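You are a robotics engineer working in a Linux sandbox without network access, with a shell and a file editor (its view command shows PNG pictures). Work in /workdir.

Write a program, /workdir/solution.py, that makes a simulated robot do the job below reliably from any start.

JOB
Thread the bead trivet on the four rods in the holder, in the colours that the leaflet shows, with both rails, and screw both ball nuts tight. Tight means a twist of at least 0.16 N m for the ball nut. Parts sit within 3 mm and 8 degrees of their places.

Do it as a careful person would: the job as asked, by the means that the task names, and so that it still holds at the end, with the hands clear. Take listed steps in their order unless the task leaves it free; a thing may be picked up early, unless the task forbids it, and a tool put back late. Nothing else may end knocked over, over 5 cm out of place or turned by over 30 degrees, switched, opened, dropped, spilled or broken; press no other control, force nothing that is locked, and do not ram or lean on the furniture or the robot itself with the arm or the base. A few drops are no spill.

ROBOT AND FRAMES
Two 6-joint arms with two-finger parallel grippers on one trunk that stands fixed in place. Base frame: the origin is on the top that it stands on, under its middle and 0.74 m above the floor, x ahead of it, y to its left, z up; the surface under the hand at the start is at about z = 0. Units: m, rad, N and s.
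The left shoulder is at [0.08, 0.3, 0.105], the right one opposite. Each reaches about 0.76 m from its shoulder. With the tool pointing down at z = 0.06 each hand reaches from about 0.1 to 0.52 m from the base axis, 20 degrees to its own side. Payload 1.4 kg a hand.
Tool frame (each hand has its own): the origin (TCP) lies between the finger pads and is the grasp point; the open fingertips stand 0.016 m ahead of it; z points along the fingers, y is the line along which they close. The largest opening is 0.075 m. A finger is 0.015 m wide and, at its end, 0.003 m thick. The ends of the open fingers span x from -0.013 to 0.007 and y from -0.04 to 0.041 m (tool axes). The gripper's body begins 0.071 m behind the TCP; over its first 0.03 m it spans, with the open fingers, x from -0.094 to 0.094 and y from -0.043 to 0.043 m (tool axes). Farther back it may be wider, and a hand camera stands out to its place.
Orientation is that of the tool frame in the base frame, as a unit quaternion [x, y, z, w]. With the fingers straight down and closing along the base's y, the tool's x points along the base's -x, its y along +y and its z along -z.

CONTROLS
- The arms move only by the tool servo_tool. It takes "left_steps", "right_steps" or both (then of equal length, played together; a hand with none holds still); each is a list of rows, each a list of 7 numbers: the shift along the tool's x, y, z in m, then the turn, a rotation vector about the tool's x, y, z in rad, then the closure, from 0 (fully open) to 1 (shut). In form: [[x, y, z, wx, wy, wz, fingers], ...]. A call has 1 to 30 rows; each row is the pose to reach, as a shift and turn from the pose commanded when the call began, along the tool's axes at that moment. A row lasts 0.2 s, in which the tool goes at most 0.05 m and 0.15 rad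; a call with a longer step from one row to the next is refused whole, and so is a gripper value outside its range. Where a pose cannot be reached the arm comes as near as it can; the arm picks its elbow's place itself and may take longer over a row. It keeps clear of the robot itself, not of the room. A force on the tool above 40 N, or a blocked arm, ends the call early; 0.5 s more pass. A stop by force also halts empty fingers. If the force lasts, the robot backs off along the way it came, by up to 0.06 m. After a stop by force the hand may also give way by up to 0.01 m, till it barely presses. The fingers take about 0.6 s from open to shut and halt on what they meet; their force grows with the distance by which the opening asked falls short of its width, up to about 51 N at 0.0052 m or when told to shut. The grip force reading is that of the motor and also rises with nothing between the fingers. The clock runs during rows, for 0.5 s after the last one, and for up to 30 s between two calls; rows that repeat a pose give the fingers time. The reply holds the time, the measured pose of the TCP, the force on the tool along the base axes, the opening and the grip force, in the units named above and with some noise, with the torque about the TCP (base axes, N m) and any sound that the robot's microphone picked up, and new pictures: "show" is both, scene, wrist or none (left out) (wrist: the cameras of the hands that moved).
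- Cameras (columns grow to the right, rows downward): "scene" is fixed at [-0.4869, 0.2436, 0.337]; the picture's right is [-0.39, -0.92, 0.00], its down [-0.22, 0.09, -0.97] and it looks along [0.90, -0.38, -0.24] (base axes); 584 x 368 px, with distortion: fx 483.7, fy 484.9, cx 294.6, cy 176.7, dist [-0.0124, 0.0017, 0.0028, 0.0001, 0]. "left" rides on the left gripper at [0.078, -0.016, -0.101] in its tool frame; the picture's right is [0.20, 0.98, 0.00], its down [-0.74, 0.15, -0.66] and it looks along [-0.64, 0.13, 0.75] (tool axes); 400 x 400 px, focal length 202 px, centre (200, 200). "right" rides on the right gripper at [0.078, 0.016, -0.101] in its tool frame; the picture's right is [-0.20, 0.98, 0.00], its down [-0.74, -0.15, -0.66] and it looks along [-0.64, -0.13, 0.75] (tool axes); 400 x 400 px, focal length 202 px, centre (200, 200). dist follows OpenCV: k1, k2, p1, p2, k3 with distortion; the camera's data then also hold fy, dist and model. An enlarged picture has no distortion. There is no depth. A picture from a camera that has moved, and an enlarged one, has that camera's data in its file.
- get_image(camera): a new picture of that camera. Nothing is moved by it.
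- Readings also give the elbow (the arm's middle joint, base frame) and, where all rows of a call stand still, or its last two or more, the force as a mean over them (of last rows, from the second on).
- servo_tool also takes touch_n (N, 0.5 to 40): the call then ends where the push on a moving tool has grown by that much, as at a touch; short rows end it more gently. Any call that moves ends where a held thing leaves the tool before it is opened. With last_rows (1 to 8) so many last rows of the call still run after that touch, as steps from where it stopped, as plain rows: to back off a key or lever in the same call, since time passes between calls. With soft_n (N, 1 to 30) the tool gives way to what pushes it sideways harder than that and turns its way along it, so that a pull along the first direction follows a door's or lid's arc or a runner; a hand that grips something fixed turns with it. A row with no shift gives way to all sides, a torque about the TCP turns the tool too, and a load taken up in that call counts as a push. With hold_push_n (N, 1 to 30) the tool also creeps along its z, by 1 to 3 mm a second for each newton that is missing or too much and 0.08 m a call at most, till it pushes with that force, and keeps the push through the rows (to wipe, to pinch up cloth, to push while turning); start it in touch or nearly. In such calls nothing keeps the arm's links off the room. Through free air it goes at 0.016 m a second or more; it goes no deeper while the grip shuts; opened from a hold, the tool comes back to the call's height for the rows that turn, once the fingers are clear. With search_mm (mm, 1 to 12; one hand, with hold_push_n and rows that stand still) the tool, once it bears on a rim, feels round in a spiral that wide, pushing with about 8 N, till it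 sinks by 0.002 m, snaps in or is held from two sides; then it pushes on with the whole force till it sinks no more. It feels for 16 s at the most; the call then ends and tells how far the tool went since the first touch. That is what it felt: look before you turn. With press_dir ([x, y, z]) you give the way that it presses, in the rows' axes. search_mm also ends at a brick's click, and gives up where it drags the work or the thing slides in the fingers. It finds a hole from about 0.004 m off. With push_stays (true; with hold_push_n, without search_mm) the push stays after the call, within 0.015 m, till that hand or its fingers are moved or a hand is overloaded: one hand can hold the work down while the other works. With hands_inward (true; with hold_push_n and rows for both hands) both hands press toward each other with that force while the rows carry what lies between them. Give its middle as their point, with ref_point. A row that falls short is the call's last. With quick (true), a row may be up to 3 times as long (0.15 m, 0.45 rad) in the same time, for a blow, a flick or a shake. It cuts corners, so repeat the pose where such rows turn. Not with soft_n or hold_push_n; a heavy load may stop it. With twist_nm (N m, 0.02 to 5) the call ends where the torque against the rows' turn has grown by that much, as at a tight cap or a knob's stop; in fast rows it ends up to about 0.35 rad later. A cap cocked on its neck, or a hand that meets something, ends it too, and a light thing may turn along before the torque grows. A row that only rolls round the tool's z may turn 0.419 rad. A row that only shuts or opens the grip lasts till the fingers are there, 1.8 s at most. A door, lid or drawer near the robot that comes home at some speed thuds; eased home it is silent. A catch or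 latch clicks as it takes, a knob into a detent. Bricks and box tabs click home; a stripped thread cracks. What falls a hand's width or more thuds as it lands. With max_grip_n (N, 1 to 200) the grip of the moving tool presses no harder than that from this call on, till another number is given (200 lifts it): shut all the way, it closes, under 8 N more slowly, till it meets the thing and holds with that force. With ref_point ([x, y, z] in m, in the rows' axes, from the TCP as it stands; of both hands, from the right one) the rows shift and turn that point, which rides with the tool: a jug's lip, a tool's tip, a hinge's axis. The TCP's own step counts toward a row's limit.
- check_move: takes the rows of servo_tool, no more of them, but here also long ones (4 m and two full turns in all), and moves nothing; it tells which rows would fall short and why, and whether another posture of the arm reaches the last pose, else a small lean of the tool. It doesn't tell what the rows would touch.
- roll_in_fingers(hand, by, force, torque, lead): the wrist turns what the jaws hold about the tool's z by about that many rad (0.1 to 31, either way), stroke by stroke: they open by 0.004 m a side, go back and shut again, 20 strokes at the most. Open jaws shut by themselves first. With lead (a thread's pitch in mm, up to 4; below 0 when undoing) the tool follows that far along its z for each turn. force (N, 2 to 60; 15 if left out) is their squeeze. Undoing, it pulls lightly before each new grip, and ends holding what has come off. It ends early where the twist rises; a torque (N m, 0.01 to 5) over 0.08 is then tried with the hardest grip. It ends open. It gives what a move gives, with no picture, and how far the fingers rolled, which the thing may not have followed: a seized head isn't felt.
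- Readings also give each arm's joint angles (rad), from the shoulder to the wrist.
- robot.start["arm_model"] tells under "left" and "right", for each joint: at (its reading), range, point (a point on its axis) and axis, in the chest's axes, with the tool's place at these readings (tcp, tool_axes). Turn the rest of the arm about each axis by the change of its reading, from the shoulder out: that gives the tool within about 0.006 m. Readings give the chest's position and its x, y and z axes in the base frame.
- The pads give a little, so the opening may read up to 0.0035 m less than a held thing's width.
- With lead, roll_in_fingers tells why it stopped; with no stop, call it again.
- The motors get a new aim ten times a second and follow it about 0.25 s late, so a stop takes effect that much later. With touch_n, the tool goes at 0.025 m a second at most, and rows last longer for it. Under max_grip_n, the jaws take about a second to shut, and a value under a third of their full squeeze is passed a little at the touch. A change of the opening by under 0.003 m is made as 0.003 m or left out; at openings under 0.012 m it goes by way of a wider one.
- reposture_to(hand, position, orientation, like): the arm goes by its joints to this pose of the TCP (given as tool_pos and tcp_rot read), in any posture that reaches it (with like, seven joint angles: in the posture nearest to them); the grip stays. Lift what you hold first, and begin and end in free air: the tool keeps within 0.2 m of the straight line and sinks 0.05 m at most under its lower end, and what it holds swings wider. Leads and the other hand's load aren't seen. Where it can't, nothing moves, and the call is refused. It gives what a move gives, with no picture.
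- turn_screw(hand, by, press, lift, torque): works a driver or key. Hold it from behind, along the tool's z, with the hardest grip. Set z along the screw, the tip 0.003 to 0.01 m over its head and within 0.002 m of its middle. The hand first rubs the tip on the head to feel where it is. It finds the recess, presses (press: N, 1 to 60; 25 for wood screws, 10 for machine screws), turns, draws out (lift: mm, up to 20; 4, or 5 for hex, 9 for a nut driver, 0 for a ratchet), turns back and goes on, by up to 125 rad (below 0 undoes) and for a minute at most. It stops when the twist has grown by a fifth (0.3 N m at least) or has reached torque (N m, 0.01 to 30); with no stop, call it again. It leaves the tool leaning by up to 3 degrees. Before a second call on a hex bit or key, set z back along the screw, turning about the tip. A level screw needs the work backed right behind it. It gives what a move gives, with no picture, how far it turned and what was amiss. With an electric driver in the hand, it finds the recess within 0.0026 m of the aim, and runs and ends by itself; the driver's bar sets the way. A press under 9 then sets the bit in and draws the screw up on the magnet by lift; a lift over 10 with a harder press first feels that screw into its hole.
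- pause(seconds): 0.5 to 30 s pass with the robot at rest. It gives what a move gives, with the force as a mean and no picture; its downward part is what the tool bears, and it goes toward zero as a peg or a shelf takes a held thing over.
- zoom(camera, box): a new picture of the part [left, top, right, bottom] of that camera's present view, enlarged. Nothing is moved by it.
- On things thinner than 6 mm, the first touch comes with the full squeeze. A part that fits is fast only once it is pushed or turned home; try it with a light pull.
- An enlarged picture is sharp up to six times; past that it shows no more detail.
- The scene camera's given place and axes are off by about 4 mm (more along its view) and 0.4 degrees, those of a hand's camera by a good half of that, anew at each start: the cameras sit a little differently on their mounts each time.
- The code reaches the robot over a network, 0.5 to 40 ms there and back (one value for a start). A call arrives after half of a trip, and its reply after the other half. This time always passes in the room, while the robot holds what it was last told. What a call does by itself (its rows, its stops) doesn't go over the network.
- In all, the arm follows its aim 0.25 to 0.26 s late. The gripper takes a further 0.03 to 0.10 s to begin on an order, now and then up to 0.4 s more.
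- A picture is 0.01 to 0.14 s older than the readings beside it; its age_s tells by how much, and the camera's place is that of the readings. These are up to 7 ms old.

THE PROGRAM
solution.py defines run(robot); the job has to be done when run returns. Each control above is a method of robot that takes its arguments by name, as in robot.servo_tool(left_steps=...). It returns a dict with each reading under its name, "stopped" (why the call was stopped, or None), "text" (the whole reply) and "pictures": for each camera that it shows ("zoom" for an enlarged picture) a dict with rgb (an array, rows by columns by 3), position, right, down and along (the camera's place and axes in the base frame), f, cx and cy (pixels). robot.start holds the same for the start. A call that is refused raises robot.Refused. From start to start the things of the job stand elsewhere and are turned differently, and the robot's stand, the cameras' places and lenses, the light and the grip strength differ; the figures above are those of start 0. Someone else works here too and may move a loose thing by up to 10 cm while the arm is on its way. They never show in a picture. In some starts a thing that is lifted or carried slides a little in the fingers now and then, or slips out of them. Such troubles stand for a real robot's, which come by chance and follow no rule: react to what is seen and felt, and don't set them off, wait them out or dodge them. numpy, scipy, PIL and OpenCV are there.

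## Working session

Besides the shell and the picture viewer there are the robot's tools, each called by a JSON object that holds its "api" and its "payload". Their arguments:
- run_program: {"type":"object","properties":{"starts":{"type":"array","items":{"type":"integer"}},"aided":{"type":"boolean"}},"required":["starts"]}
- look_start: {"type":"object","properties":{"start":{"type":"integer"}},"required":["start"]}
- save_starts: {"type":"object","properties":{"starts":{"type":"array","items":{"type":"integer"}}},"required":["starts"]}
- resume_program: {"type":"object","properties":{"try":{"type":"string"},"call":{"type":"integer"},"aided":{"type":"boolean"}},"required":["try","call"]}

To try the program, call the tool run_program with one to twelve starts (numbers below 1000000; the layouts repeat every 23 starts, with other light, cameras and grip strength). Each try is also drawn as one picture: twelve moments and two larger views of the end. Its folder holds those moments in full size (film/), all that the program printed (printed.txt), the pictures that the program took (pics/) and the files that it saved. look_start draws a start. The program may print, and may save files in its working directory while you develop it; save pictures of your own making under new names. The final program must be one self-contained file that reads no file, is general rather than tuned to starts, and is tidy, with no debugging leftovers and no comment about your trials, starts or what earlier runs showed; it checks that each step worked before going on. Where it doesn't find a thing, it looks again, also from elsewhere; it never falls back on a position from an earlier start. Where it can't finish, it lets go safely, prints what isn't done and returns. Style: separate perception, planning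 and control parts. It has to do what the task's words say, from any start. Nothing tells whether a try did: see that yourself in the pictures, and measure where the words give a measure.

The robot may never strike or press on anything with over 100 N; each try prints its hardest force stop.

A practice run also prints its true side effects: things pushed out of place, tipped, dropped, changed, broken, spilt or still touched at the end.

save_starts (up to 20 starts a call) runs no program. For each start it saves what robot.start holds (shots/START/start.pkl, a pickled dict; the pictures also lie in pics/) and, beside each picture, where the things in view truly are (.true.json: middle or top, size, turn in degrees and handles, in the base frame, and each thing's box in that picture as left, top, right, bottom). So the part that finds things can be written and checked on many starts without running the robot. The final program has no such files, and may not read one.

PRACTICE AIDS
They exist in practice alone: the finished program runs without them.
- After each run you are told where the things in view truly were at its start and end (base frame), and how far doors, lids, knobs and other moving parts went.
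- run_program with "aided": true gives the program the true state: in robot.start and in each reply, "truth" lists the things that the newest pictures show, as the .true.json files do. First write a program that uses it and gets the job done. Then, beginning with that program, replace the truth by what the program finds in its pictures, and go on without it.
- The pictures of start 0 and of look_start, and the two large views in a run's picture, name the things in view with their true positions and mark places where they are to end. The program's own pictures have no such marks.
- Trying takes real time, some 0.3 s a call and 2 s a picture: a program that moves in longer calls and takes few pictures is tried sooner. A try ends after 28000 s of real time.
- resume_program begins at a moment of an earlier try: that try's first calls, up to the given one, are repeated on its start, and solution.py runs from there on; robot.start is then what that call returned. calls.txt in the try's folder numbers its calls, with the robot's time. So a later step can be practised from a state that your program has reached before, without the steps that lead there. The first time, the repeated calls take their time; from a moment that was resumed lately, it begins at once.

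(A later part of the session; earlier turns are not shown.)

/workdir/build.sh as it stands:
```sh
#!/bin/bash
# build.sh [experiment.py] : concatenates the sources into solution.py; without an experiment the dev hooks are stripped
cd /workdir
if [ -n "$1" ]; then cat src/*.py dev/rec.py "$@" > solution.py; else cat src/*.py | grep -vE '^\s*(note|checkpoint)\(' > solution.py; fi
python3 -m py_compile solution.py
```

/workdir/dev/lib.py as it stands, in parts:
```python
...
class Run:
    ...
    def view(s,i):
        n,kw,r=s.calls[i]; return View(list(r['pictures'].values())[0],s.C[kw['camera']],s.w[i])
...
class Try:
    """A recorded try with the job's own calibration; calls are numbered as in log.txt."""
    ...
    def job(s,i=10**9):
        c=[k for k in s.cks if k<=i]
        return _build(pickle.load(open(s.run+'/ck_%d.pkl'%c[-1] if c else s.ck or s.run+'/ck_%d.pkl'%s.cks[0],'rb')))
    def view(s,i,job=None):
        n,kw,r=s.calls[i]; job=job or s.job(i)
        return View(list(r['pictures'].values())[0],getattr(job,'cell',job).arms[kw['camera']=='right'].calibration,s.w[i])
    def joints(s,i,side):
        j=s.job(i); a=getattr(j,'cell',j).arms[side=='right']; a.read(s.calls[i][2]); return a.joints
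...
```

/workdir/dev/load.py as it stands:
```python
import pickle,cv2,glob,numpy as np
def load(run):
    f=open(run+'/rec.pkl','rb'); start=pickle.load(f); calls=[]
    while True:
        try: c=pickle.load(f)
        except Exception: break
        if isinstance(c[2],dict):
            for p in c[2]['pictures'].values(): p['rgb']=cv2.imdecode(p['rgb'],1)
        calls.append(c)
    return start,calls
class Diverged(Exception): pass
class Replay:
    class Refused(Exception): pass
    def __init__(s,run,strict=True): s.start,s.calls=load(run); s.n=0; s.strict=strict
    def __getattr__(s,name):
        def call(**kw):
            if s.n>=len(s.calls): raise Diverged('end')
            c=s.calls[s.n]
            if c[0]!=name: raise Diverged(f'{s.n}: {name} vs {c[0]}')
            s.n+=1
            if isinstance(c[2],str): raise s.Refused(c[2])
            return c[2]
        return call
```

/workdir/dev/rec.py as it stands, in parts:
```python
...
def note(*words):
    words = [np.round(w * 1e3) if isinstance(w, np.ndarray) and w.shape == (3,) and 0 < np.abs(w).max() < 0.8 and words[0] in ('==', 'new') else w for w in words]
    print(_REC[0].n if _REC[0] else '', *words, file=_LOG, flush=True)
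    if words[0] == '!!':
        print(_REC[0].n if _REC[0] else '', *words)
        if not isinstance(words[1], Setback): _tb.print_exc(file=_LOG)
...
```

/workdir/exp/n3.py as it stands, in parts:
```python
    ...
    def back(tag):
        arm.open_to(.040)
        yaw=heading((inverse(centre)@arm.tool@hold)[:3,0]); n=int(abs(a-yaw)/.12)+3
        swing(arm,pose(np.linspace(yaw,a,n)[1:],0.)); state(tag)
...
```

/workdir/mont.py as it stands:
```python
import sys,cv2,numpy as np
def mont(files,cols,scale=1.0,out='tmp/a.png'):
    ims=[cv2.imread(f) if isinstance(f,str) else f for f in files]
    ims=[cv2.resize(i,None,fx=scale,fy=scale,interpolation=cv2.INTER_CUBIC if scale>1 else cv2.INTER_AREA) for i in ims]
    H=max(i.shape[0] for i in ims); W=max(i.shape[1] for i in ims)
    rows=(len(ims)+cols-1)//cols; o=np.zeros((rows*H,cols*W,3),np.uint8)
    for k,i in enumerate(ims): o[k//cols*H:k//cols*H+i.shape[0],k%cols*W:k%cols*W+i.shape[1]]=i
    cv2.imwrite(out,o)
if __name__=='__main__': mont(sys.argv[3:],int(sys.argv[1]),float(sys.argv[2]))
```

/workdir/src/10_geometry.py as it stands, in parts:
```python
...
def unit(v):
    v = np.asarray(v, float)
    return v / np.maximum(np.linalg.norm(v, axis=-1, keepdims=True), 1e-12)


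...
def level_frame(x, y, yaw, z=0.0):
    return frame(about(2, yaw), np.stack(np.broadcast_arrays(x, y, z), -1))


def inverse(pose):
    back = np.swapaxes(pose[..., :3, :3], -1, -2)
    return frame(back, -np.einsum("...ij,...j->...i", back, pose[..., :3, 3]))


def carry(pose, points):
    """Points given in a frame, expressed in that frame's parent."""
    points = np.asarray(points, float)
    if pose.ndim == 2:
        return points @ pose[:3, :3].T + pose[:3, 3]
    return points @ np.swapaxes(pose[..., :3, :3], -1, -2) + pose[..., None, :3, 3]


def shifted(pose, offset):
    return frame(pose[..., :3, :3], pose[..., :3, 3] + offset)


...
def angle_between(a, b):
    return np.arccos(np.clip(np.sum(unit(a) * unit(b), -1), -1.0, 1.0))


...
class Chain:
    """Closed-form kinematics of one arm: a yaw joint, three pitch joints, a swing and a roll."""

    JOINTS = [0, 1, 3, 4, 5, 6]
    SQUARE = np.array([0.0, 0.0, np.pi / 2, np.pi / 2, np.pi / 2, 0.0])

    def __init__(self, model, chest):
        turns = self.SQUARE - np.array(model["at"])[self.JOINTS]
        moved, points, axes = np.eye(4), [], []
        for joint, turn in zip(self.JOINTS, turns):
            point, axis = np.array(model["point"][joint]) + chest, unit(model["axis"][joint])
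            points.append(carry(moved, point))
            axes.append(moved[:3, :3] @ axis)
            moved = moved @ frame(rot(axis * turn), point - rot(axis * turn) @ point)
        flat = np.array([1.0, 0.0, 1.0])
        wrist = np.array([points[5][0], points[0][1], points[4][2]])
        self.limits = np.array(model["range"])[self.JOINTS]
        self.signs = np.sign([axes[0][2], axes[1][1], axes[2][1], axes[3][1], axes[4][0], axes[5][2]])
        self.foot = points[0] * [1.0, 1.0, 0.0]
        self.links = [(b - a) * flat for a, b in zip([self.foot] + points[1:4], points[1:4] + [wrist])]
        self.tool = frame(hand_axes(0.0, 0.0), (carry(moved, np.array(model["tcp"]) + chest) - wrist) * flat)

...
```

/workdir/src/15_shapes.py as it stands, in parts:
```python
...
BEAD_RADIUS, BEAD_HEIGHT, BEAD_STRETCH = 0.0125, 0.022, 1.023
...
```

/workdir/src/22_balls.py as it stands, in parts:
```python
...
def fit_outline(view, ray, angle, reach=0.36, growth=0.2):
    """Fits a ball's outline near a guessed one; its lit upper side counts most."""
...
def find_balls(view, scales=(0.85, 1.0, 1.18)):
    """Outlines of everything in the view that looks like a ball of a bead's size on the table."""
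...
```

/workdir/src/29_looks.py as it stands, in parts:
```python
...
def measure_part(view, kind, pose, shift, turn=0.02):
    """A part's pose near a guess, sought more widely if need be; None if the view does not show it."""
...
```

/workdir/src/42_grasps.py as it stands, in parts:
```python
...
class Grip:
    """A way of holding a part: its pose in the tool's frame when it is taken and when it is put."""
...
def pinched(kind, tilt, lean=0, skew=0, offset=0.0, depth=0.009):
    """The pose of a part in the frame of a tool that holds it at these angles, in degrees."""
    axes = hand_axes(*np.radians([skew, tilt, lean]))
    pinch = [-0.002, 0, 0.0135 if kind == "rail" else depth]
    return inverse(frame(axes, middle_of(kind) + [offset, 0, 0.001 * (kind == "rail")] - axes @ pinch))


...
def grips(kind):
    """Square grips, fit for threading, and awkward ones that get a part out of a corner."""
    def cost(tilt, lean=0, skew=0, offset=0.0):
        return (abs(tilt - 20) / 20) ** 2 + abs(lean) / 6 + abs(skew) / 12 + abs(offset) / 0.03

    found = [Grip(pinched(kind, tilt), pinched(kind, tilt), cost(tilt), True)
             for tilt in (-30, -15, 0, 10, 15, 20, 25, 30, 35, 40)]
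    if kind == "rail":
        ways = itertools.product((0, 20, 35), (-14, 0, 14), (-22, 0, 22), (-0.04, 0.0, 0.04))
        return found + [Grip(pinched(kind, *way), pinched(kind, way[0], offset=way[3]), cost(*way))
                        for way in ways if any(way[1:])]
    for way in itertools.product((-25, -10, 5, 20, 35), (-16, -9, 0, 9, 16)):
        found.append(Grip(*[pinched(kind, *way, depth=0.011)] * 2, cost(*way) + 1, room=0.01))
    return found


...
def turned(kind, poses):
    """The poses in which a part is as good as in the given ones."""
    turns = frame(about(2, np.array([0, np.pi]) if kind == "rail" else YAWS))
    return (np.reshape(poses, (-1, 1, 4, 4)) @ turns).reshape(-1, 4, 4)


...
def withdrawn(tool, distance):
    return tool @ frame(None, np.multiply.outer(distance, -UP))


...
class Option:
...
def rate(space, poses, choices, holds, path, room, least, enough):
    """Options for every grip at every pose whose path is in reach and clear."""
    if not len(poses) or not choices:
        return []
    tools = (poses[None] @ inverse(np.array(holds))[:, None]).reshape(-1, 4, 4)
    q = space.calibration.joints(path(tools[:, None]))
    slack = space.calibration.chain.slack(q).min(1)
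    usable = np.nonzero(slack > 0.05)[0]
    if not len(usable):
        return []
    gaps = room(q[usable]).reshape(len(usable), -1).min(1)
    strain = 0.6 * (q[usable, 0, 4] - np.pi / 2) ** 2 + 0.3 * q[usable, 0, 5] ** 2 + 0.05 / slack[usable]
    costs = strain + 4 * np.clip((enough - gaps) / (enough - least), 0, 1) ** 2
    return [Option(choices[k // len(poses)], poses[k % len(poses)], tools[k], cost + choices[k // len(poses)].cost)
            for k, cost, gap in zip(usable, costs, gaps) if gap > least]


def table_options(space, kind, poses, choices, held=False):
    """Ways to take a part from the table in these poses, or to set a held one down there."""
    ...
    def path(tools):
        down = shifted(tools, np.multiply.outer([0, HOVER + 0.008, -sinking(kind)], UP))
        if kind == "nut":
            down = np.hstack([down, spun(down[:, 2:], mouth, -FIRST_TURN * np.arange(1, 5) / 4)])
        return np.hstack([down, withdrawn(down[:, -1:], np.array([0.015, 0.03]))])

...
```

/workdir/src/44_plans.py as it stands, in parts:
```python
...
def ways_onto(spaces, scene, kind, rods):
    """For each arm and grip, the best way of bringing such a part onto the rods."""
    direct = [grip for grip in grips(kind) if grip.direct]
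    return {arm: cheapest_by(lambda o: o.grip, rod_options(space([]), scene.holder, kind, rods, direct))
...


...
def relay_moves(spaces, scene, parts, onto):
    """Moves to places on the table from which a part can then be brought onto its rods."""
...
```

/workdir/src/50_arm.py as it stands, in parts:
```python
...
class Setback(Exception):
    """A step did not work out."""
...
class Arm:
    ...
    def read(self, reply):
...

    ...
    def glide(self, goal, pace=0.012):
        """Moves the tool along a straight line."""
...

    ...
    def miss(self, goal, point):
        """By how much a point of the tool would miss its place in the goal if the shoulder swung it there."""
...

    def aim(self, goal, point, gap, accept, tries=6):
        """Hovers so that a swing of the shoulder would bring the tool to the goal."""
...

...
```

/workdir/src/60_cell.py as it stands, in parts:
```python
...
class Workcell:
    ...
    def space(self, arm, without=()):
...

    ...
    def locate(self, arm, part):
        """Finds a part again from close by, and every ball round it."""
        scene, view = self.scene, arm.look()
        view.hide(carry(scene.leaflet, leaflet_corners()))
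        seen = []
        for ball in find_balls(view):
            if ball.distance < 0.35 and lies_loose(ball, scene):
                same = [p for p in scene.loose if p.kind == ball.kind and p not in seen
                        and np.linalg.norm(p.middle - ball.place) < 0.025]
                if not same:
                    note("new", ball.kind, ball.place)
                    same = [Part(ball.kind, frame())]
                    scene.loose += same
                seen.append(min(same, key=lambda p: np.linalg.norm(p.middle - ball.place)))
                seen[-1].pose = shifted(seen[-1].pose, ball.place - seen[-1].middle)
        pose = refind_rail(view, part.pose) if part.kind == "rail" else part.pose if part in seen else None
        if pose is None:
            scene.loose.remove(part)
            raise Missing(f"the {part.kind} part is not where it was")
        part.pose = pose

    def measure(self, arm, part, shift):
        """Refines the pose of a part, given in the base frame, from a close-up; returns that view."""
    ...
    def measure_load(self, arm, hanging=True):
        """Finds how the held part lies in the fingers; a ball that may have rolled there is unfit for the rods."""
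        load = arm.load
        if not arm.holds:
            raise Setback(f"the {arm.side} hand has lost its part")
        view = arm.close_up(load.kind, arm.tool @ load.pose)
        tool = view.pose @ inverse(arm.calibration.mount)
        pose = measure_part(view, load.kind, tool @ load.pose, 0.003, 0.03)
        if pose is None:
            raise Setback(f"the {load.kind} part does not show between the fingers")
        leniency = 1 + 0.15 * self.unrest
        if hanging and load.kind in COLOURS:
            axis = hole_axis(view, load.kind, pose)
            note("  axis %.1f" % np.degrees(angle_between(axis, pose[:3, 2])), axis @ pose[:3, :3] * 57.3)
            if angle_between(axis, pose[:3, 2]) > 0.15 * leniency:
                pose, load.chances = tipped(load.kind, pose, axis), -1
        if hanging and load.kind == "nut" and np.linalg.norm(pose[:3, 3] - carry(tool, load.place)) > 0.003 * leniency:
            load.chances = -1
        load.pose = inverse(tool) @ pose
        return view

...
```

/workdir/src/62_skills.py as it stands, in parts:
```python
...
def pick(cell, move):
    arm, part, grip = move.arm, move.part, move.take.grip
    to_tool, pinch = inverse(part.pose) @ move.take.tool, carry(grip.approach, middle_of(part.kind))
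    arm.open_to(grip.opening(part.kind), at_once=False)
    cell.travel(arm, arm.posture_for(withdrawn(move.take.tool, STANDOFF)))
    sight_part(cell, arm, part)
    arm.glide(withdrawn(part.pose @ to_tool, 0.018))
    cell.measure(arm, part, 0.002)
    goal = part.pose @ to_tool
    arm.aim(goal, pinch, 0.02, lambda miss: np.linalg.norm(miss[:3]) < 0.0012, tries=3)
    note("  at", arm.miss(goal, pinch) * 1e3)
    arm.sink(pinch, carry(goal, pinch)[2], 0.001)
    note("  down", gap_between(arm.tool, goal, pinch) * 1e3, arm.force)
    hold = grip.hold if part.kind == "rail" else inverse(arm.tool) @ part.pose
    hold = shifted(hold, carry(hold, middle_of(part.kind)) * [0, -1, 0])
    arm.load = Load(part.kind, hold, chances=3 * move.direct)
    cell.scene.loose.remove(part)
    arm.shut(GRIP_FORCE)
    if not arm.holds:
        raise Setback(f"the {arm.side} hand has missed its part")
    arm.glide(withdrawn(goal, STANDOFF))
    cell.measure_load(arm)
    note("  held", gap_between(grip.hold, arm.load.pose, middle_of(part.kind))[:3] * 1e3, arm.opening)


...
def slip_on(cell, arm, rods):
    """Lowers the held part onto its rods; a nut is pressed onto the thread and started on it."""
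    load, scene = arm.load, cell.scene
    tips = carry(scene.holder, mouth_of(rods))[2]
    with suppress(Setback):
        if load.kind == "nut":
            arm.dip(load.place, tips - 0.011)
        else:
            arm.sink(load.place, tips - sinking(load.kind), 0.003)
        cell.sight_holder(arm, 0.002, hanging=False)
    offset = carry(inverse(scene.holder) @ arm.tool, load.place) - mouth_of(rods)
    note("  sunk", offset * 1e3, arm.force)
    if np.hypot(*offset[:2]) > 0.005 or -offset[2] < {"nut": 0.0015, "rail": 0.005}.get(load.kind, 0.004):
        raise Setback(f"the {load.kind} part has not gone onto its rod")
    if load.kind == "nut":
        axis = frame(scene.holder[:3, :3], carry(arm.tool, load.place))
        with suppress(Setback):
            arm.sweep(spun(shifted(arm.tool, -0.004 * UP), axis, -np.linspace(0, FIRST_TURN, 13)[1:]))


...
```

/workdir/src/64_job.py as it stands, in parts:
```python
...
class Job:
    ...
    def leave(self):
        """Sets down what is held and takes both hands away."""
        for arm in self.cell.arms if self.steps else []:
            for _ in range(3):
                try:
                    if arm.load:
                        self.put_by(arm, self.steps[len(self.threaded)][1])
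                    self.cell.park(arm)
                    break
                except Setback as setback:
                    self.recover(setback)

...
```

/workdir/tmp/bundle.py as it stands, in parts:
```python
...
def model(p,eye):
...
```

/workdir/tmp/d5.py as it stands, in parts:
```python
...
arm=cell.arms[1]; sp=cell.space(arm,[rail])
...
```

```bash
cd /workdir && python3 - <<'E'
import re
def sub(f,a,b):
    s=open(f).read(); assert s.count(a)==1,(f,a,s.count(a)); open(f,'w').write(s.replace(a,b))
# A
sub('src/10_geometry.py','''    SQUARE = np.array([0.0, 0.0, np.pi / 2, np.pi / 2, np.pi / 2, 0.0])
''','''    SQUARE = np.array([0.0, 0.0, np.pi / 2, np.pi / 2, np.pi / 2, 0.0])
    LEAST_BEND = 0.52  # with a straighter elbow the tool's reading no longer fixes the posture
''')
sub('src/10_geometry.py','''        self.limits = np.array(model["range"])[self.JOINTS]
''','''        self.limits = np.array(model["range"])[self.JOINTS]
        self.limits[2, 0] = self.LEAST_BEND
''')
sub('src/42_grasps.py','''    costs = strain + 4 *''','''    stretch = 3 * np.clip((0.95 - q[usable, 0, 2]) / 0.38, 0, 1) ** 2
    costs = strain + stretch + 4 *''')
sub('src/62_skills.py','''    arm.glide(withdrawn(part.pose @ to_tool, 0.018))
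    cell.measure(arm, part, 0.002)
    goal = part.pose @ to_tool
    arm.aim(goal, pinch, 0.02, lambda miss: np.linalg.norm(miss[:3]) < 0.0012, tries=3)
    note("  at", arm.miss(goal, pinch) * 1e3)
''','''    for _ in range(3):
        arm.aim(part.pose @ to_tool, pinch, 0.02, lambda miss: np.linalg.norm(miss[:3]) < 0.0012, tries=3)
        cell.measure(arm, part, 0.003)
        note("  at", arm.miss(part.pose @ to_tool, pinch) * 1e3, "elbow %.2f" % arm.joints[2])
        if np.linalg.norm(arm.miss(part.pose @ to_tool, pinch)[:3]) < 0.0018:
            break
    goal = part.pose @ to_tool
''')
# B
s=open('src/22_balls.py').read()
s+='''

def expected_ball(view, part):
    """The outline, however faint, of a bead or nut where it should be; None if none of its kind is there."""
    local = carry(inverse(view.pose), part.middle)
    ball = fit_outline(view, unit(local), np.arcsin(BEAD_RADIUS / np.linalg.norm(local)))
    return ball if ball and ball.kind == part.kind and ball.support > 0.42 else None
'''
open('src/22_balls.py','w').write(s)
sub('src/60_cell.py','''        seen = []
        for ball in find_balls(view):
''','''        seen, balls = [], find_balls(view)
        faint = part.kind != "rail" and expected_ball(view, part)
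        if faint and all(angle_between(faint.ray, ball.ray) > faint.angle for ball in balls):
            balls.append(faint)
        for ball in balls:
''')
# F
sub('src/60_cell.py','''        pose = measure_part(view, load.kind, tool @ load.pose, 0.003, 0.03)
        if pose is None:
            raise Setback(f"the {load.kind} part does not show between the fingers")
''','''        for slide in (0.0, 0.008):
            pose = measure_part(view, load.kind, tool @ shifted(load.pose, [0, 0, slide]), 0.003, 0.03)
            if pose is not None:
                break
        else:
            raise Setback(f"the {load.kind} part does not show between the fingers")
''')
E
grep -h "sunk" runs/02[2-4]*/log.txt | wc -l; grep -h -A3 "sunk" runs/02[2-4]*/log.txt | grep "seen" | head -80; cat tmp/d5.py; ls shots
```

```text
213
799 seen [ 1.1 -0.9 -2.4] yaw -21 F [-1.9  2.2  4. ] T [-1.  1.  1.] w 24.5 g 21 lag [ 0.2 38.8  0.6  2.2 -2.8  0.4]
420   seen 0.58 135 [-0.3  0.  -0.3 -8.7 -6.5 -3.1]
830   seen 0.85 113 [ 1.1  0.4 -1.2 -1.7  7.1 -6.4]
903   seen 0.94 72 [ 0.8 -0.5  4.   0.   0.   0. ]
1030   seen 0.96 72 [ 0.7 -0.9  3.5  0.   0.   0. ]
349   seen 0.64 135 [-0.6  0.5  0.3  6.  -9.6 -0.5]
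701   seen 0.90 119 [ 0.7 -1.4 -2.2  1.6  1.2 -6.3]
731   seen 0.90 72 [2.8 0.1 3.2 0.  0.  0. ]
903   seen 0.86 72 [ 2.7 -0.2  2.7  0.   0.   0. ]
371   seen 0.56 135 [-1.9  2.   2.  26.4 -2.9  8.8]
799   seen 0.73 133 [ 0.5 -0.8  0.1  7.1  9.8  5.3]
861   seen 0.87 69 [ 1.4 -0.7  5.   0.   0.   0. ]
446   seen 0.67 135 [-2.2  2.8  2.3 31.9 -3.2 -2.8]
419   seen 0.61 135 [ -2.2  -2.9   2.  -24.   -1.   -8.1]
890   seen 0.85 123 [-0.3 -0.1 -0.1 -2.1  8.  -2.8]
938   seen 0.92 72 [ 0.9 -1.6  3.5  0.   0.   0. ]
979   seen 0.96 72 [ 1.7 -1.   3.   0.   0.   0. ]
462   seen 0.66 135 [-0.8  0.5  0.2 13.3 -6.6  8.2]
898   seen 0.78 127 [ 0.9 -0.9 -1.9 -1.1  5.7  3.4]
936   seen 0.99 72 [3.  0.6 2.9 0.  0.  0. ]
980   seen 0.90 72 [2.8 1.1 2.5 0.  0.  0. ]
374   seen 0.56 135 [-0.4 -0.  -0.3 10.9 -6.9 -1.5]
815   seen 0.88 110 [ 0.5 -1.1 -0.9  4.2  9.2  5.6]
875   seen 0.86 72 [ 2.9 -0.2  2.7  0.   0.   0. ]
929   seen 0.83 72 [ 2.5 -0.8  3.6  0.   0.   0. ]
400   seen 0.55 135 [-0.2 -0.2 -0.2 11.1 -9.4  3.6]
743   seen 0.85 131 [ 1.9 -1.6 -1.4  2.5 10.   5.9]
793   seen 0.96 72 [ 1.7 -0.2  4.1  0.   0.   0. ]
852   seen 0.96 72 [2.3 0.8 3.1 0.  0.  0. ]
475   seen 0.63 135 [-2.1  1.1  1.6 17.6  2.3  1.5]
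962   seen 0.86 128 [ 0.9  0.1 -1.8 -0.5  4.2 -0.8]
1004   seen 1.00 48 [ 1.8 -0.1  5.   0.   0.   0. ]
332   seen 0.61 121 [ 0.1  0.6 -0.8 -1.5  0.6 17.8]
638   seen 0.89 118 [ 0.4  0.3 -1.7 -3.2 -1.5  1.3]
675   seen 0.90 72 [ 1.1 -0.1  3.7  0.   0.   0. ]
721   seen 0.78 72 [ 1.7 -2.3  3.4  0.   0.   0. ]
import sys; sys.path.insert(0,'/workdir/dev')
from lib import *
np.set_printoptions(precision=3,suppress=True)
T=Try('runs/024_start10'); job=T.job(727); cell=job.cell; sc=cell.scene
rail=[p for p in sc.loose if p.kind=='rail'][0]
arm=cell.arms[1]; sp=cell.space(arm,[rail])
def reach(G,kind='rail',yaws=range(0,180,15)):
    out=[]
    for yaw in yaws:
        best=0
        for x in np.arange(.62,.85,.005):
            if table_options(sp,kind,turned(kind,level_frame(x,-.3,np.radians(yaw))),G): best=x
            elif best: break
        out.append(int(best*1000))
    return out
G=grips('rail'); print(len(G),reach([g for g in G if g.direct])); print(reach(G))
def mk(ways,room): return [Grip(pinched('rail',*w),pinched('rail',w[0],offset=w[3]),0,room=room) for w in ways]
print('45',reach(G+mk(itertools.product((20,35),(-14,0,14),(-45,45),(-.03,0,.03)),.045)))
print('40',reach(G+mk(itertools.product((38,),(-14,0,14),(-45,-22,0,22,45),(-.04,0,.04)),.045)))
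print('55',reach(G+mk(itertools.product((38,),(-14,0,14),(-55,55),(-.03,0,.03)),.055)))
print(reach(grips('pink'),'pink',[0]),reach([g for g in grips('pink') if g.direct],'pink',[0]))
0
1
10
11
12
13
14
15
16
17
18
19
2
3
4
5
6
7
8
9
```

```bash
cd /workdir && cat > tmp/d5.py <<'E'
import sys; sys.path.insert(0,'/workdir/dev')
from lib import *
np.set_printoptions(precision=3,suppress=True)
T=Try('runs/024_start10'); job=T.job(727); cell=job.cell; sc=cell.scene
rail=[p for p in sc.loose if p.kind=='rail'][0]
for a in cell.arms: a.chain.limits[2,0]=.52
arm=cell.arms[1]; sp=cell.space(arm,[rail])
def reach(G,kind='rail',yaws=range(0,180,15)):
    out=[]
    for yaw in yaws:
        best=0
        for x in np.arange(.62,.85,.005):
            if table_options(sp,kind,turned(kind,level_frame(x,-.3,np.radians(yaw))),G): best=x
            elif best: break
        out.append(int(best*1000))
    return out
G=grips('rail'); print(len(G),reach([g for g in G if g.direct])); print(reach(G))
def mk(ways,room): return [Grip(pinched('rail',*w),pinched('rail',w[0],offset=w[3]),0,room=room) for w in ways]
print('40',reach(G+mk(itertools.product((40,),(-14,0,14),(-45,-22,0,22,45),(-.04,0,.04)),.045)))
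print('55',reach(G+mk(itertools.product((40,),(-14,0,14),(-55,55),(-.04,0,.04)),.055)))
print('55/45',reach(G+mk(itertools.product((45,),(-14,0,14),(-55,55),(-.04,0,.04)),.055)))
print('55/45/20',reach(G+mk(itertools.product((45,),(-20,20),(-55,55),(-.04,0,.04)),.055)))
print('65/45',reach(G+mk(itertools.product((45,),(-14,0,14),(-65,65),(-.05,.05)),.057)))
print(reach(grips('pink'),'pink',[0]),reach([g for g in grips('pink') if g.direct],'pink',[0]))
print(reach([Grip(*[pinched('pink',t,depth=.011)]*2,room=.01) for t in (45,)],'pink',[0]),reach([Grip(*[pinched('pink',t,depth=.011)]*2,room=.01) for t in (55,)],'pink',[0]))
E
python3 tmp/d5.py; python3 - <<'E'
import json,glob,numpy as np
for s in range(20):
    R=set();B=set()
    for f in glob.glob(f'/workdir/shots/{s}/pics/*.true.json'):
        for t in json.load(open(f))['things']:
            if 'rail' in t['name']: R.add((*np.round(t['centre'][:2],3).tolist(),t['yaw']))
            if 'nut' in t['name']: B.add(tuple(np.round(t['centre'][:2],3).tolist()))
    d=lambda p:round(min(np.hypot(p[0]-.06,p[1]-y) for y in(-.3,.3)),2)
    print(s,[(r,d(r)) for r in R],[(b,d(b)) for b in B])
E
```

```text
88 [705, 700, 685, 660, 635, 0, 0, 0, 635, 660, 680, 695]
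[735, 735, 730, 720, 710, 690, 670, 685, 710, 720, 730, 730]
40 [755, 750, 750, 740, 730, 725, 710, 720, 730, 740, 745, 755]
55 [735, 750, 745, 735, 725, 725, 715, 720, 725, 735, 750, 750]
55/45 [735, 735, 745, 750, 745, 720, 700, 720, 740, 750, 745, 730]
55/45/20 [735, 735, 730, 720, 710, 690, 670, 685, 710, 720, 730, 730]
65/45 [735, 735, 740, 750, 750, 730, 715, 730, 750, 755, 745, 730]
[700] [700]
[725] [0]
0 [((0.317, 0.261, 167.0), np.float64(0.26))] []
1 [((0.281, 0.137, 13.0), np.float64(0.27))] []
2 [((0.492, 0.228, -84.0), np.float64(0.44))] []
3 [((0.286, 0.197, 24.0), np.float64(0.25))] []
4 [((0.367, 0.007, -49.0), np.float64(0.42))] []
5 [((0.274, 0.175, -127.0), np.float64(0.25))] []
6 [((0.491, -0.397, 52.0), np.float64(0.44)), ((0.458, -0.07, 131.0), np.float64(0.46))] []
7 [((0.28, 0.138, -10.0), np.float64(0.27)), ((0.601, -0.278, 21.0), np.float64(0.54))] [((0.258, -0.121), np.float64(0.27))]
8 [((0.253, 0.176, 115.0), np.float64(0.23))] []
9 [((0.265, 0.264, 65.0), np.float64(0.21))] []
10 [((0.21, 0.208, -46.0), np.float64(0.18))] []
11 [((0.652, 0.259, -114.0), np.float64(0.59))] []
12 [((0.332, 0.134, -37.0), np.float64(0.32))] []
13 [((0.611, 0.207, -51.0), np.float64(0.56))] []
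14 [((0.434, 0.255, -77.0), np.float64(0.38))] []
15 [((0.64, 0.252, 122.0), np.float64(0.58))] []
16 [((0.258, 0.141, 81.0), np.float64(0.25))] []
17 [((0.371, 0.105, 130.0), np.float64(0.37))] []
18 [((0.565, 0.228, -121.0), np.float64(0.51))] []
19 [((0.154, -0.041, 105.0), np.float64(0.28))] []
```

```bash
cd /workdir && python3 - <<'E'
def sub(f,a,b):
    s=open(f).read(); assert s.count(a)==1,(f,a,s.count(a)); open(f,'w').write(s.replace(a,b))
sub('src/42_grasps.py','''        ways = itertools.product((0, 20, 35), (-14, 0, 14), (-22, 0, 22), (-0.04, 0.0, 0.04))
        return found + [Grip(pinched(kind, *way), pinched(kind, way[0], offset=way[3]), cost(*way))
                        for way in ways if any(way[1:])]
    for way in itertools.product((-25, -10, 5, 20, 35), (-16, -9, 0, 9, 16)):
''','''        ways = itertools.product((0, 20, 35, 40), (-14, 0, 14), (-50, -22, 0, 22, 50), (-0.04, 0.0, 0.04))
        return found + [Grip(pinched(kind, *way), pinched(kind, way[0], offset=way[3]), cost(*way),
                             room=0.05 if abs(way[2]) > 30 else Grip.room) for way in ways if any(way[1:])]
    for way in itertools.product((-25, -10, 5, 20, 35, 45), (-16, -9, 0, 9, 16)):
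''')
sub('src/62_skills.py','''    if np.hypot(*offset[:2]) > 0.005 or -offset[2] < {"nut": 0.0015, "rail": 0.005}.get(load.kind, 0.004):
        raise''','''    # A nut hardly sinks, and one that has caught would lift the whole trivet: only a plain miss is taken back.
    sunk = -offset[2] < 0.009 if load.kind == "nut" else -offset[2] > 0.0045
    if np.hypot(*offset[:2]) > 0.005 or not sunk:
        raise''')
E
cat > tmp/d4.py <<'E'
import sys; sys.path.insert(0,'/workdir/dev')
from lib import *
np.set_printoptions(precision=3,suppress=True)
T=Try('runs/024_start10'); job=T.job(727); cell=job.cell; sc=cell.scene
for a in cell.arms: a.chain.limits[2,0]=.52
parts=[p for p in sc.loose if p.kind=='rail']; print([p.place for p in parts])
t=time.time(); onto=ways_onto(cell.spaces,sc,'rail',[0,1,2,3]); M=relay_moves(cell.spaces,sc,parts,onto); print(time.time()-t,len(M))
G=grips('rail'); W=[None]*10+[w for w in itertools.product((0, 20, 35, 40), (-14, 0, 14), (-50, -22, 0, 22, 50), (-0.04, 0.0, 0.04)) if any(w[1:])]
seen=set()
for m in sorted(M,key=lambda m:m.cost):
    k=G.index(m.take.grip)
    if k not in seen: seen.add(k); print(m.arm.side,W[k],round(m.cost,1),m.arm.calibration.joints(m.take.tool))
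E
python3 tmp/d4.py; grep -h -B1 -A6 "== nut" runs/02[2-4]*/log.txt | grep -c . ; for r in runs/02[34]*; do awk '/== nut/{n=1} /== (rail|pink|purple|teal|cream)/{n=0} n&&/sunk/{print}' $r/log.txt; done; (python3 tmp/plan_all.py 0 > tmp/p0.txt 2>&1 &  python3 tmp/plan_all.py 1 > tmp/p1.txt 2>&1; wait); cat tmp/p0.txt tmp/p1.txt
```

```text
[array([ 0.702, -0.288,  0.   ])]
0.9239909648895264 148
right (40, -14, -50, 0.0) 14.5 [-0.018  1.054  0.798  0.568  1.328 -0.519]
right (40, 14, 50, 0.0) 15.3 [0.047 1.094 0.714 0.638 1.804 0.59 ]
right (40, -14, -50, 0.04) 15.9 [ 0.054  1.069  0.77   0.571  1.376 -0.464]
right (40, 14, 50, 0.04) 15.9 [-0.025  1.068  0.766  0.596  1.758  0.533]
right (40, -14, -50, -0.04) 16.1 [-0.091  1.061  0.782  0.59   1.281 -0.575]
right (40, 14, 50, -0.04) 18.7 [0.118 1.155 0.592 0.716 1.849 0.648]
299
899   sunk [ 0.8 -0.8 -1.7] [-1.7  1.3  3.7]
1026   sunk [ 0.5 -0.5 -2.1] [-2.5  0.4  4.6]
727   sunk [ 1.  -1.5 -1.9] [-2.6 -1.7  5.9]
899   sunk [ 1.  -1.2 -2.3] [-1.9 -1.3  3.6]
857   sunk [-0.5 -0.1 -3.6] [-1.8 -1.2  2.4]
934   sunk [ 0.6 -1.2 -2.7] [-2.5  1.1  5.2]
975   sunk [ 1.1 -0.9 -2.3] [-2.5  0.9  3.5]
932   sunk [ 0.5 -1.  -3.3] [-1.7 -0.2  4.3]
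976   sunk [ 0.6 -0.4 -3.6] [-1.9 -0.7  4.7]
871   sunk [-0.1 -0.9 -3.8] [-2.3 -1.5  2.7]
925   sunk [-0.7 -0.7 -2.8] [-1.8 -1.9  3.4]
789   sunk [ 0.8 -0.  -3.4] [-1.4  0.8  2.4]
848   sunk [ 1.4 -1.3 -4. ] [-2.7 -1.3  3.2]
1000   sunk [-0.2 -1.9 -2.3] [-1.7 -0.2  2.2]
1078   sunk [-0.5 -0.1  0.1] [-2.1 -1.   4.6]
1107   sunk [-1.  -1.5  0.2] [-1.1 -1.3  4.3]
671   sunk [ 0.9 -0.2 -2.4] [-2.4 -1.5  5.3]
717   sunk [-0.7 -2.  -2.9] [-2.3  2.6  2.7]
start0 15s max 3.9 piR20/1 puR20/1 puR15/1 piR20/1 crR20/1 piR20/1 piL30/2 crR20/1 (raL 2) raL30/2 teR20/0 crR20/1 crR15/1 teR20/1 puR20/1 teR20/1 teR15/1 puL30/2 (raR 8) raL40/5 nuR15/2 [right 20 130] nuL35/4 [right 20 135]
start4 6s max 0.7 piR25/1 puR20/1 puR20/1 piR20/1 crR25/1 piR20/2 piL30/2 crR20/1 raL35/2 teR20/0 crR20/1 crR20/2 teR20/1 puR20/1 teR20/1 teR30/3 puR25/1 (raR 9) raL40/5 nuR20/2 [right 20 130] nuR15/2 [right 20 130]
start8 8s max 1.5 piR20/1 puR20/1 puL30/1 piR25/1 crR20/1 piR25/2 piR35/4 crR20/1 raL35/2 teR20/1 crR20/1 crR20/2 teR25/1 puR20/1 teR25/1 teR35/4 puR30/1 (raR 6) raL40/5 nuR20/2 [right 25 130] nuR15/2 [right 20 130]
start11 30s max 11.5 piL20/1 puL20/1 puL20/1 piL20/1 crL20/1 piL15/2 piL25/1 crL20/0 (raL 4) raR40/3 teL20/1 crL20/1 crL20/2 teL20/0 puL20/1 teL20/1 teL20/1 puL25/1 (raL 9) raR40/5 nuL15/2 [left 20 135] (nuR 10) nuL20/2 [left 25 135]
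start15 8s max 0.7 piL20/1 puL20/1 puL25/1 piL25/1 crL20/1 piL15/2 piL20/1 crL20/1 raR40/5 teL20/1 crL20/2 crL20/2 teL20/0 puL20/1 teL20/1 teL20/1 puL25/1 (raL 8) raR40/6 nuL20/2 [left 20 130] nuL20/3 [left 25 135]
start18 13s max 3.2 piR25/1 puL25/1 puR20/1 piR20/1 crR20/1 piR15/1 piL20/1 crL20/1 raR20/1 teR20/0 crL25/1 crL25/2 teR20/0 puL30/1 teR20/1 teR20/1 puL20/1 (raL 6) raR15/4 nuR15/2 [right 20 130] nuR20/2 [right 20 130]
start2 7s max 0.5 piR25/1 puL25/1 puR25/1 piL25/1 crR20/1 piR20/1 piR20/1 crL25/1 raL30/2 teR20/0 crL25/1 crL25/1 teR20/0 puR30/1 teR20/1 teR20/1 puL20/1 raL40/7 nuR15/2 [right 25 135] nuL40/4 [left 30 130]
start7 10s max 2.2 piR20/1 puR20/1 puR20/2 piR20/1 crR20/1 piR25/2 piR20/2 crR20/1 raL35/2 teR20/1 crR20/1 crR20/1 teR20/1 puR20/1 teR20/1 teR20/1 puR20/1 (raR 6) raL40/5 nuR20/2 [right 20 130] nuR15/2 [right 20 135]
start9 8s max 0.9 piR20/1 puR20/1 puR20/2 piR20/1 crR20/1 piR25/1 piR20/2 crR20/1 raL30/4 teR20/1 crR25/1 crR20/2 teR20/1 puR20/1 teR20/1 teR20/1 puR20/1 (raR 8) raL40/5 nuR20/2 [right 20 130] nuL35/3 [right 20 135]
start12 8s max 1.6 piR25/1 puR25/1 puR25/1 piR20/1 crR20/1 piR25/2 piR25/3 crR20/1 raL30/4 teR20/1 crR20/1 crR25/2 teR20/1 puR20/1 teR25/1 teR30/2 puR25/1 (raR 6) raL40/5 nuR20/2 [right 20 125] nuL35/3 [right 20 130]
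start16 7s max 1.1 piR25/1 puR25/1 puL30/2 piR25/1 crR25/1 piR25/2 piR25/3 crR25/1 raL30/2 teR25/1 crR25/1 crL30/1 teR25/1 puR25/1 teR25/1 teR25/3 puR20/1 (raR 7) raL40/5 nuR20/3 [right 35 130] nuR30/4 [right 35 135]
start19 9s max 0.7 piR20/0 puR15/1 puR25/1 piR20/1 crR20/1 piR15/1 piL25/2 crL25/1 raR20/2 teR20/0 crL30/1 crL25/2 teR20/0 puR35/2 teR20/1 teR20/1 puL25/1 raR40/7 nuR15/2 [right 20 130] nuL25/3 [right 20 130]
```

```bash
cd /workdir && ./build.sh exp/full.py && cat exp/full.py && python3 dev/lint.py 2>&1 | head -20; ls runs | tail -12
```

```text
_run = run
def run(robot):
    _run(Recorder(robot))
unused local sign in finger
unused local opening in finger
unused local self in tops
unused local self in sample
unused local second in common_shift
unused local least in tracks
unused local x in round_it
unused local y in round_it
unused local pattern in find_standing
unused local distance in find_standing
unused local image in read_drawing
unused local reach in profiles
unused local now in profiles
unused local shoulder in link_spheres
unused local without in __init__
unused local self in clearance
unused local opening in clearance
unused local load in clearance
unused local floor in clearance
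unused local fingertips in clearance
023_start15
023_start16
023_start19
023_start4
024_start1
024_start10
024_start13
024_start16
024_start3
024_start4
024_start5
024_start6
```

{"api": "run_program", "payload": {"starts": [33,28,24,39]}}

```text
start 33: the program ran to its end; ended at 958 s after 788 calls; force stops 0; side effects: tv rail1 is still touched; picture: runs/025_start33/film.png
truly, at the start (base frame, m): trivet bead middle [0.495, -0.314, 0.015], turned -24.0 degrees; trivet bead middle [0.138, 0.054, 0.015], turned -46.0 degrees; trivet bead middle [0.252, 0.013, 0.015], turned -46.0 degrees; trivet bead middle [0.396, -0.271, 0.015], turned -24.0 degrees; trivet bead middle [0.177, 0.091, 0.015], turned -46.0 degrees; trivet bead middle [0.101, 0.092, 0.015], turned -46.0 degrees; trivet bead middle [0.213, -0.024, 0.015], turned -46.0 degrees; trivet bead middle [0.424, -0.342, 0.015], turned -24.0 degrees; trivet rail middle [0.21, 0.208, 0.007], turned -46.0 degrees; trivet bead middle [0.544, -0.336, 0.015], turned -24.0 degrees; trivet bead middle [0.176, 0.015, 0.015], turned -46.0 degrees; trivet bead middle [0.139, 0.13, 0.015], turned -46.0 degrees; trivet bead middle [0.445, -0.292, 0.015], turned -24.0 degrees; trivet bead middle [0.522, -0.385, 0.015], turned -24.0 degrees; trivet bead middle [0.374, -0.32, 0.015], turned -24.0 degrees; trivet bead middle [0.473, -0.364, 0.015], turned -24.0 degrees
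truly, at the end (base frame, m): trivet bead middle [0.361, -0.085, 0.056], turned 32.0 degrees; trivet bead middle [0.38, -0.104, 0.035], turned -149.0 degrees; trivet bead middle [0.361, -0.086, 0.035], turned -9.0 degrees; trivet bead middle [0.399, -0.124, 0.035], turned -39.0 degrees; trivet bead middle [0.38, -0.105, 0.092], turned -140.0 degrees; trivet bead middle [0.38, -0.104, 0.056], turned 166.0 degrees; trivet bead middle [0.342, -0.067, 0.035], turned -82.0 degrees; trivet bead middle [0.361, -0.086, 0.092], turned 54.0 degrees; trivet rail middle [0.371, -0.096, 0.074], turned -45.0 degrees; trivet bead middle [0.361, -0.086, 0.113], turned -83.0 degrees; trivet bead middle [0.398, -0.123, 0.056], turned -112.0 degrees; trivet bead middle [0.342, -0.066, 0.056], turned -131.0 degrees; trivet bead middle [0.342, -0.067, 0.092], turned -23.0 degrees; trivet bead middle [0.342, -0.067, 0.113], turned 0.0 degrees; trivet bead middle [0.399, -0.124, 0.092], turned -18.0 degrees; trivet bead middle [0.38, -0.105, 0.113], turned -29.0 degrees
161 !! the pink part has rolled in the fingers
675 !! the purple part has rolled in the fingers
712 !! no way was found to take a rail part
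771 !! no way was found to set the rail part down
773 !! no way was found to set the rail part down
774 !! no way was found to set the rail part down
775 !! no way was found to set the rail part down
776 !! no way was found to set the rail part down
777 !! no way was found to set the rail part down
778 !! no way was found to set the rail part down
779 !! no way was found to set the rail part down
780 !! no way was found to set the rail part down
781 !! no way was found to set the rail part down
782 !! no way was found to set the rail part down
783 !! no way was found to set the rail part down
784 !! no way was found to set the rail part down
Not done: rail on rod 1, 2, 3, 4; nut on rod 1; nut on rod 4; tightening 2 of the nuts (no way was found to set the rail part down).

start 28: the program ran to its end; ended at 1514 s after 1112 calls; force stops 0; side effects: none; picture: runs/025_start28/film.png
truly, at the start (base frame, m): trivet bead middle [0.624, -0.357, 0.015], turned -41.0 degrees; trivet bead middle [0.149, 0.052, 0.015], turned -47.0 degrees; trivet bead middle [0.262, 0.01, 0.015], turned -47.0 degrees; trivet bead middle [0.542, -0.286, 0.015], turned -41.0 degrees; trivet bead middle [0.188, 0.089, 0.015], turned -47.0 degrees; trivet bead middle [0.112, 0.092, 0.015], turned -47.0 degrees; trivet bead middle [0.222, -0.027, 0.015], turned -47.0 degrees; trivet bead middle [0.548, -0.363, 0.015], turned -41.0 degrees; trivet rail middle [0.274, 0.175, 0.007], turned -127.0 degrees; trivet bead middle [0.665, -0.392, 0.015], turned -41.0 degrees; trivet bead middle [0.185, 0.013, 0.015], turned -47.0 degrees; trivet bead middle [0.151, 0.129, 0.015], turned -47.0 degrees; trivet bead middle [0.583, -0.322, 0.015], turned -41.0 degrees;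 trivet bead middle [0.63, -0.433, 0.015], turned -41.0 degrees; trivet bead middle [0.507, -0.327, 0.015], turned -41.0 degrees; trivet bead middle [0.589, -0.398, 0.015], turned -41.0 degrees
truly, at the end (base frame, m): trivet bead middle [0.397, -0.121, 0.056], turned -40.0 degrees; trivet bead middle [0.434, -0.158, 0.113], turned -146.0 degrees; trivet bead middle [0.416, -0.14, 0.035], turned -119.0 degrees; trivet bead middle [0.416, -0.14, 0.056], turned 6.0 degrees; trivet bead middle [0.378, -0.103, 0.056], turned -115.0 degrees; trivet bead middle [0.378, -0.102, 0.035], turned -160.0 degrees; trivet bead middle [0.434, -0.159, 0.035], turned -139.0 degrees; trivet bead middle [0.397, -0.121, 0.092], turned -69.0 degrees; trivet rail middle [0.406, -0.13, 0.074], turned 135.0 degrees; trivet bead middle [0.397, -0.121, 0.113], turned -88.0 degrees; trivet bead middle [0.415, -0.14, 0.092], turned -151.0 degrees; trivet bead middle [0.434, -0.159, 0.056], turned -137.0 degrees; trivet bead middle [0.378, -0.103, 0.092], turned -39.0 degrees; trivet bead middle [0.378, -0.103, 0.113], turned -31.0 degrees; trivet bead middle [0.434, -0.159, 0.092], turned -27.0 degrees; trivet bead middle [0.416, -0.14, 0.113], turned -49.0 degrees
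252 !! the pink part is not where it was
The trivet is threaded and both nuts are tight.

start 24: the program ran to its end; ended at 1442 s after 1023 calls; force stops 0; side effects: none; picture: runs/025_start24/film.png
truly, at the start (base frame, m): trivet bead middle [0.529, -0.282, 0.015], turned -13.0 degrees; trivet bead middle [0.113, 0.054, 0.015], turned -45.0 degrees; trivet bead middle [0.227, 0.015, 0.015], turned -45.0 degrees; trivet bead middle [0.424, -0.258, 0.015], turned -13.0 degrees; trivet bead middle [0.151, 0.092, 0.015], turned -45.0 degrees; trivet bead middle [0.074, 0.092, 0.015], turned -45.0 degrees; trivet bead middle [0.189, -0.023, 0.015], turned -45.0 degrees; trivet bead middle [0.465, -0.323, 0.015], turned -13.0 degrees; trivet rail middle [0.281, 0.137, 0.007], turned 13.0 degrees; trivet bead middle [0.582, -0.294, 0.015], turned -13.0 degrees; trivet bead middle [0.151, 0.016, 0.015], turned -45.0 degrees; trivet bead middle [0.113, 0.13, 0.015], turned -45.0 degrees; trivet bead middle [0.477, -0.27, 0.015], turned -13.0 degrees; trivet bead middle [0.57, -0.347, 0.015], turned -13.0 degrees; trivet bead middle [0.412, -0.311, 0.015], turned -13.0 degrees; trivet bead middle [0.517, -0.335, 0.015], turned -13.0 degrees
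truly, at the end (base frame, m): trivet bead middle [0.381, -0.105, 0.056], turned -80.0 degrees; trivet bead middle [0.344, -0.067, 0.113], turned 172.0 degrees; trivet bead middle [0.381, -0.105, 0.035], turned -125.0 degrees; trivet bead middle [0.343, -0.068, 0.035], turned -30.0 degrees; trivet bead middle [0.4, -0.124, 0.056], turned -133.0 degrees; trivet bead middle [0.362, -0.087, 0.056], turned 28.0 degrees; trivet bead middle [0.4, -0.124, 0.035], turned -133.0 degrees; trivet bead middle [0.362, -0.086, 0.092], turned -64.0 degrees; trivet rail middle [0.372, -0.096, 0.074], turned -45.0 degrees; trivet bead middle [0.362, -0.086, 0.113], turned -38.0 degrees; trivet bead middle [0.381, -0.104, 0.092], turned -144.0 degrees; trivet bead middle [0.343, -0.067, 0.056], turned -121.0 degrees; trivet bead middle [0.344, -0.068, 0.092], turned -14.0 degrees; trivet bead middle [0.4, -0.123, 0.113], turned -8.0 degrees; trivet bead middle [0.4, -0.123, 0.092], turned -8.0 degrees; trivet bead middle [0.381, -0.104, 0.113], turned -31.0 degrees
880 !! the nut part is not where it was
The trivet is threaded and both nuts are tight.

start 39: the program ran to its end; ended at 1578 s after 1122 calls; force stops 0; side effects: none; picture: runs/025_start39/film.png
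truly, at the start (base frame, m): trivet bead middle [0.509, -0.354, 0.015], turned -28.0 degrees; trivet bead middle [0.138, -0.107, 0.015], turned -51.0 degrees; trivet bead middle [0.248, -0.156, 0.015], turned -51.0 degrees; trivet bead middle [0.414, -0.303, 0.015], turned -28.0 degrees; trivet bead middle [0.18, -0.072, 0.015], turned -51.0 degrees; trivet bead middle [0.104, -0.065, 0.015], turned -51.0 degrees; trivet bead middle [0.206, -0.19, 0.015], turned -51.0 degrees; trivet bead middle [0.436, -0.376, 0.015], turned -28.0 degrees; trivet rail middle [0.258, 0.141, 0.007], turned 81.0 degrees; trivet bead middle [0.557, -0.379, 0.015], turned -28.0 degrees; trivet bead middle [0.172, -0.148, 0.015], turned -51.0 degrees; trivet bead middle [0.145, -0.031, 0.015], turned -51.0 degrees; trivet bead middle [0.462, -0.328, 0.015], turned -28.0 degrees; trivet bead middle [0.532, -0.427, 0.015], turned -28.0 degrees; trivet bead middle [0.389, -0.351, 0.015], turned -28.0 degrees; trivet bead middle [0.484, -0.401, 0.015], turned -28.0 degrees
truly, at the end (base frame, m): trivet bead middle [0.362, -0.087, 0.056], turned -13.0 degrees; trivet bead middle [0.399, -0.124, 0.113], turned -154.0 degrees; trivet bead middle [0.381, -0.106, 0.035], turned -107.0 degrees; trivet bead middle [0.399, -0.124, 0.035], turned -38.0 degrees; trivet bead middle [0.399, -0.124, 0.056], turned -113.0 degrees; trivet bead middle [0.343, -0.068, 0.035], turned -119.0 degrees; trivet bead middle [0.381, -0.106, 0.056], turned -43.0 degrees; trivet bead middle [0.381, -0.105, 0.092], turned -68.0 degrees; trivet rail middle [0.372, -0.096, 0.074], turned 136.0 degrees; trivet bead middle [0.361, -0.086, 0.113], turned -61.0 degrees; trivet bead middle [0.361, -0.087, 0.092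], turned -35.0 degrees; trivet bead middle [0.344, -0.068, 0.056], turned -116.0 degrees; trivet bead middle [0.343, -0.067, 0.092], turned -23.0 degrees; trivet bead middle [0.343, -0.067, 0.113], turned -12.0 degrees; trivet bead middle [0.399, -0.124, 0.092], turned -20.0 degrees; trivet bead middle [0.38, -0.105, 0.113], turned -28.0 degrees
930 !! the nut part is not where it was
969 !! no clear way was found for the left arm
The trivet is threaded and both nuts are tight.
```

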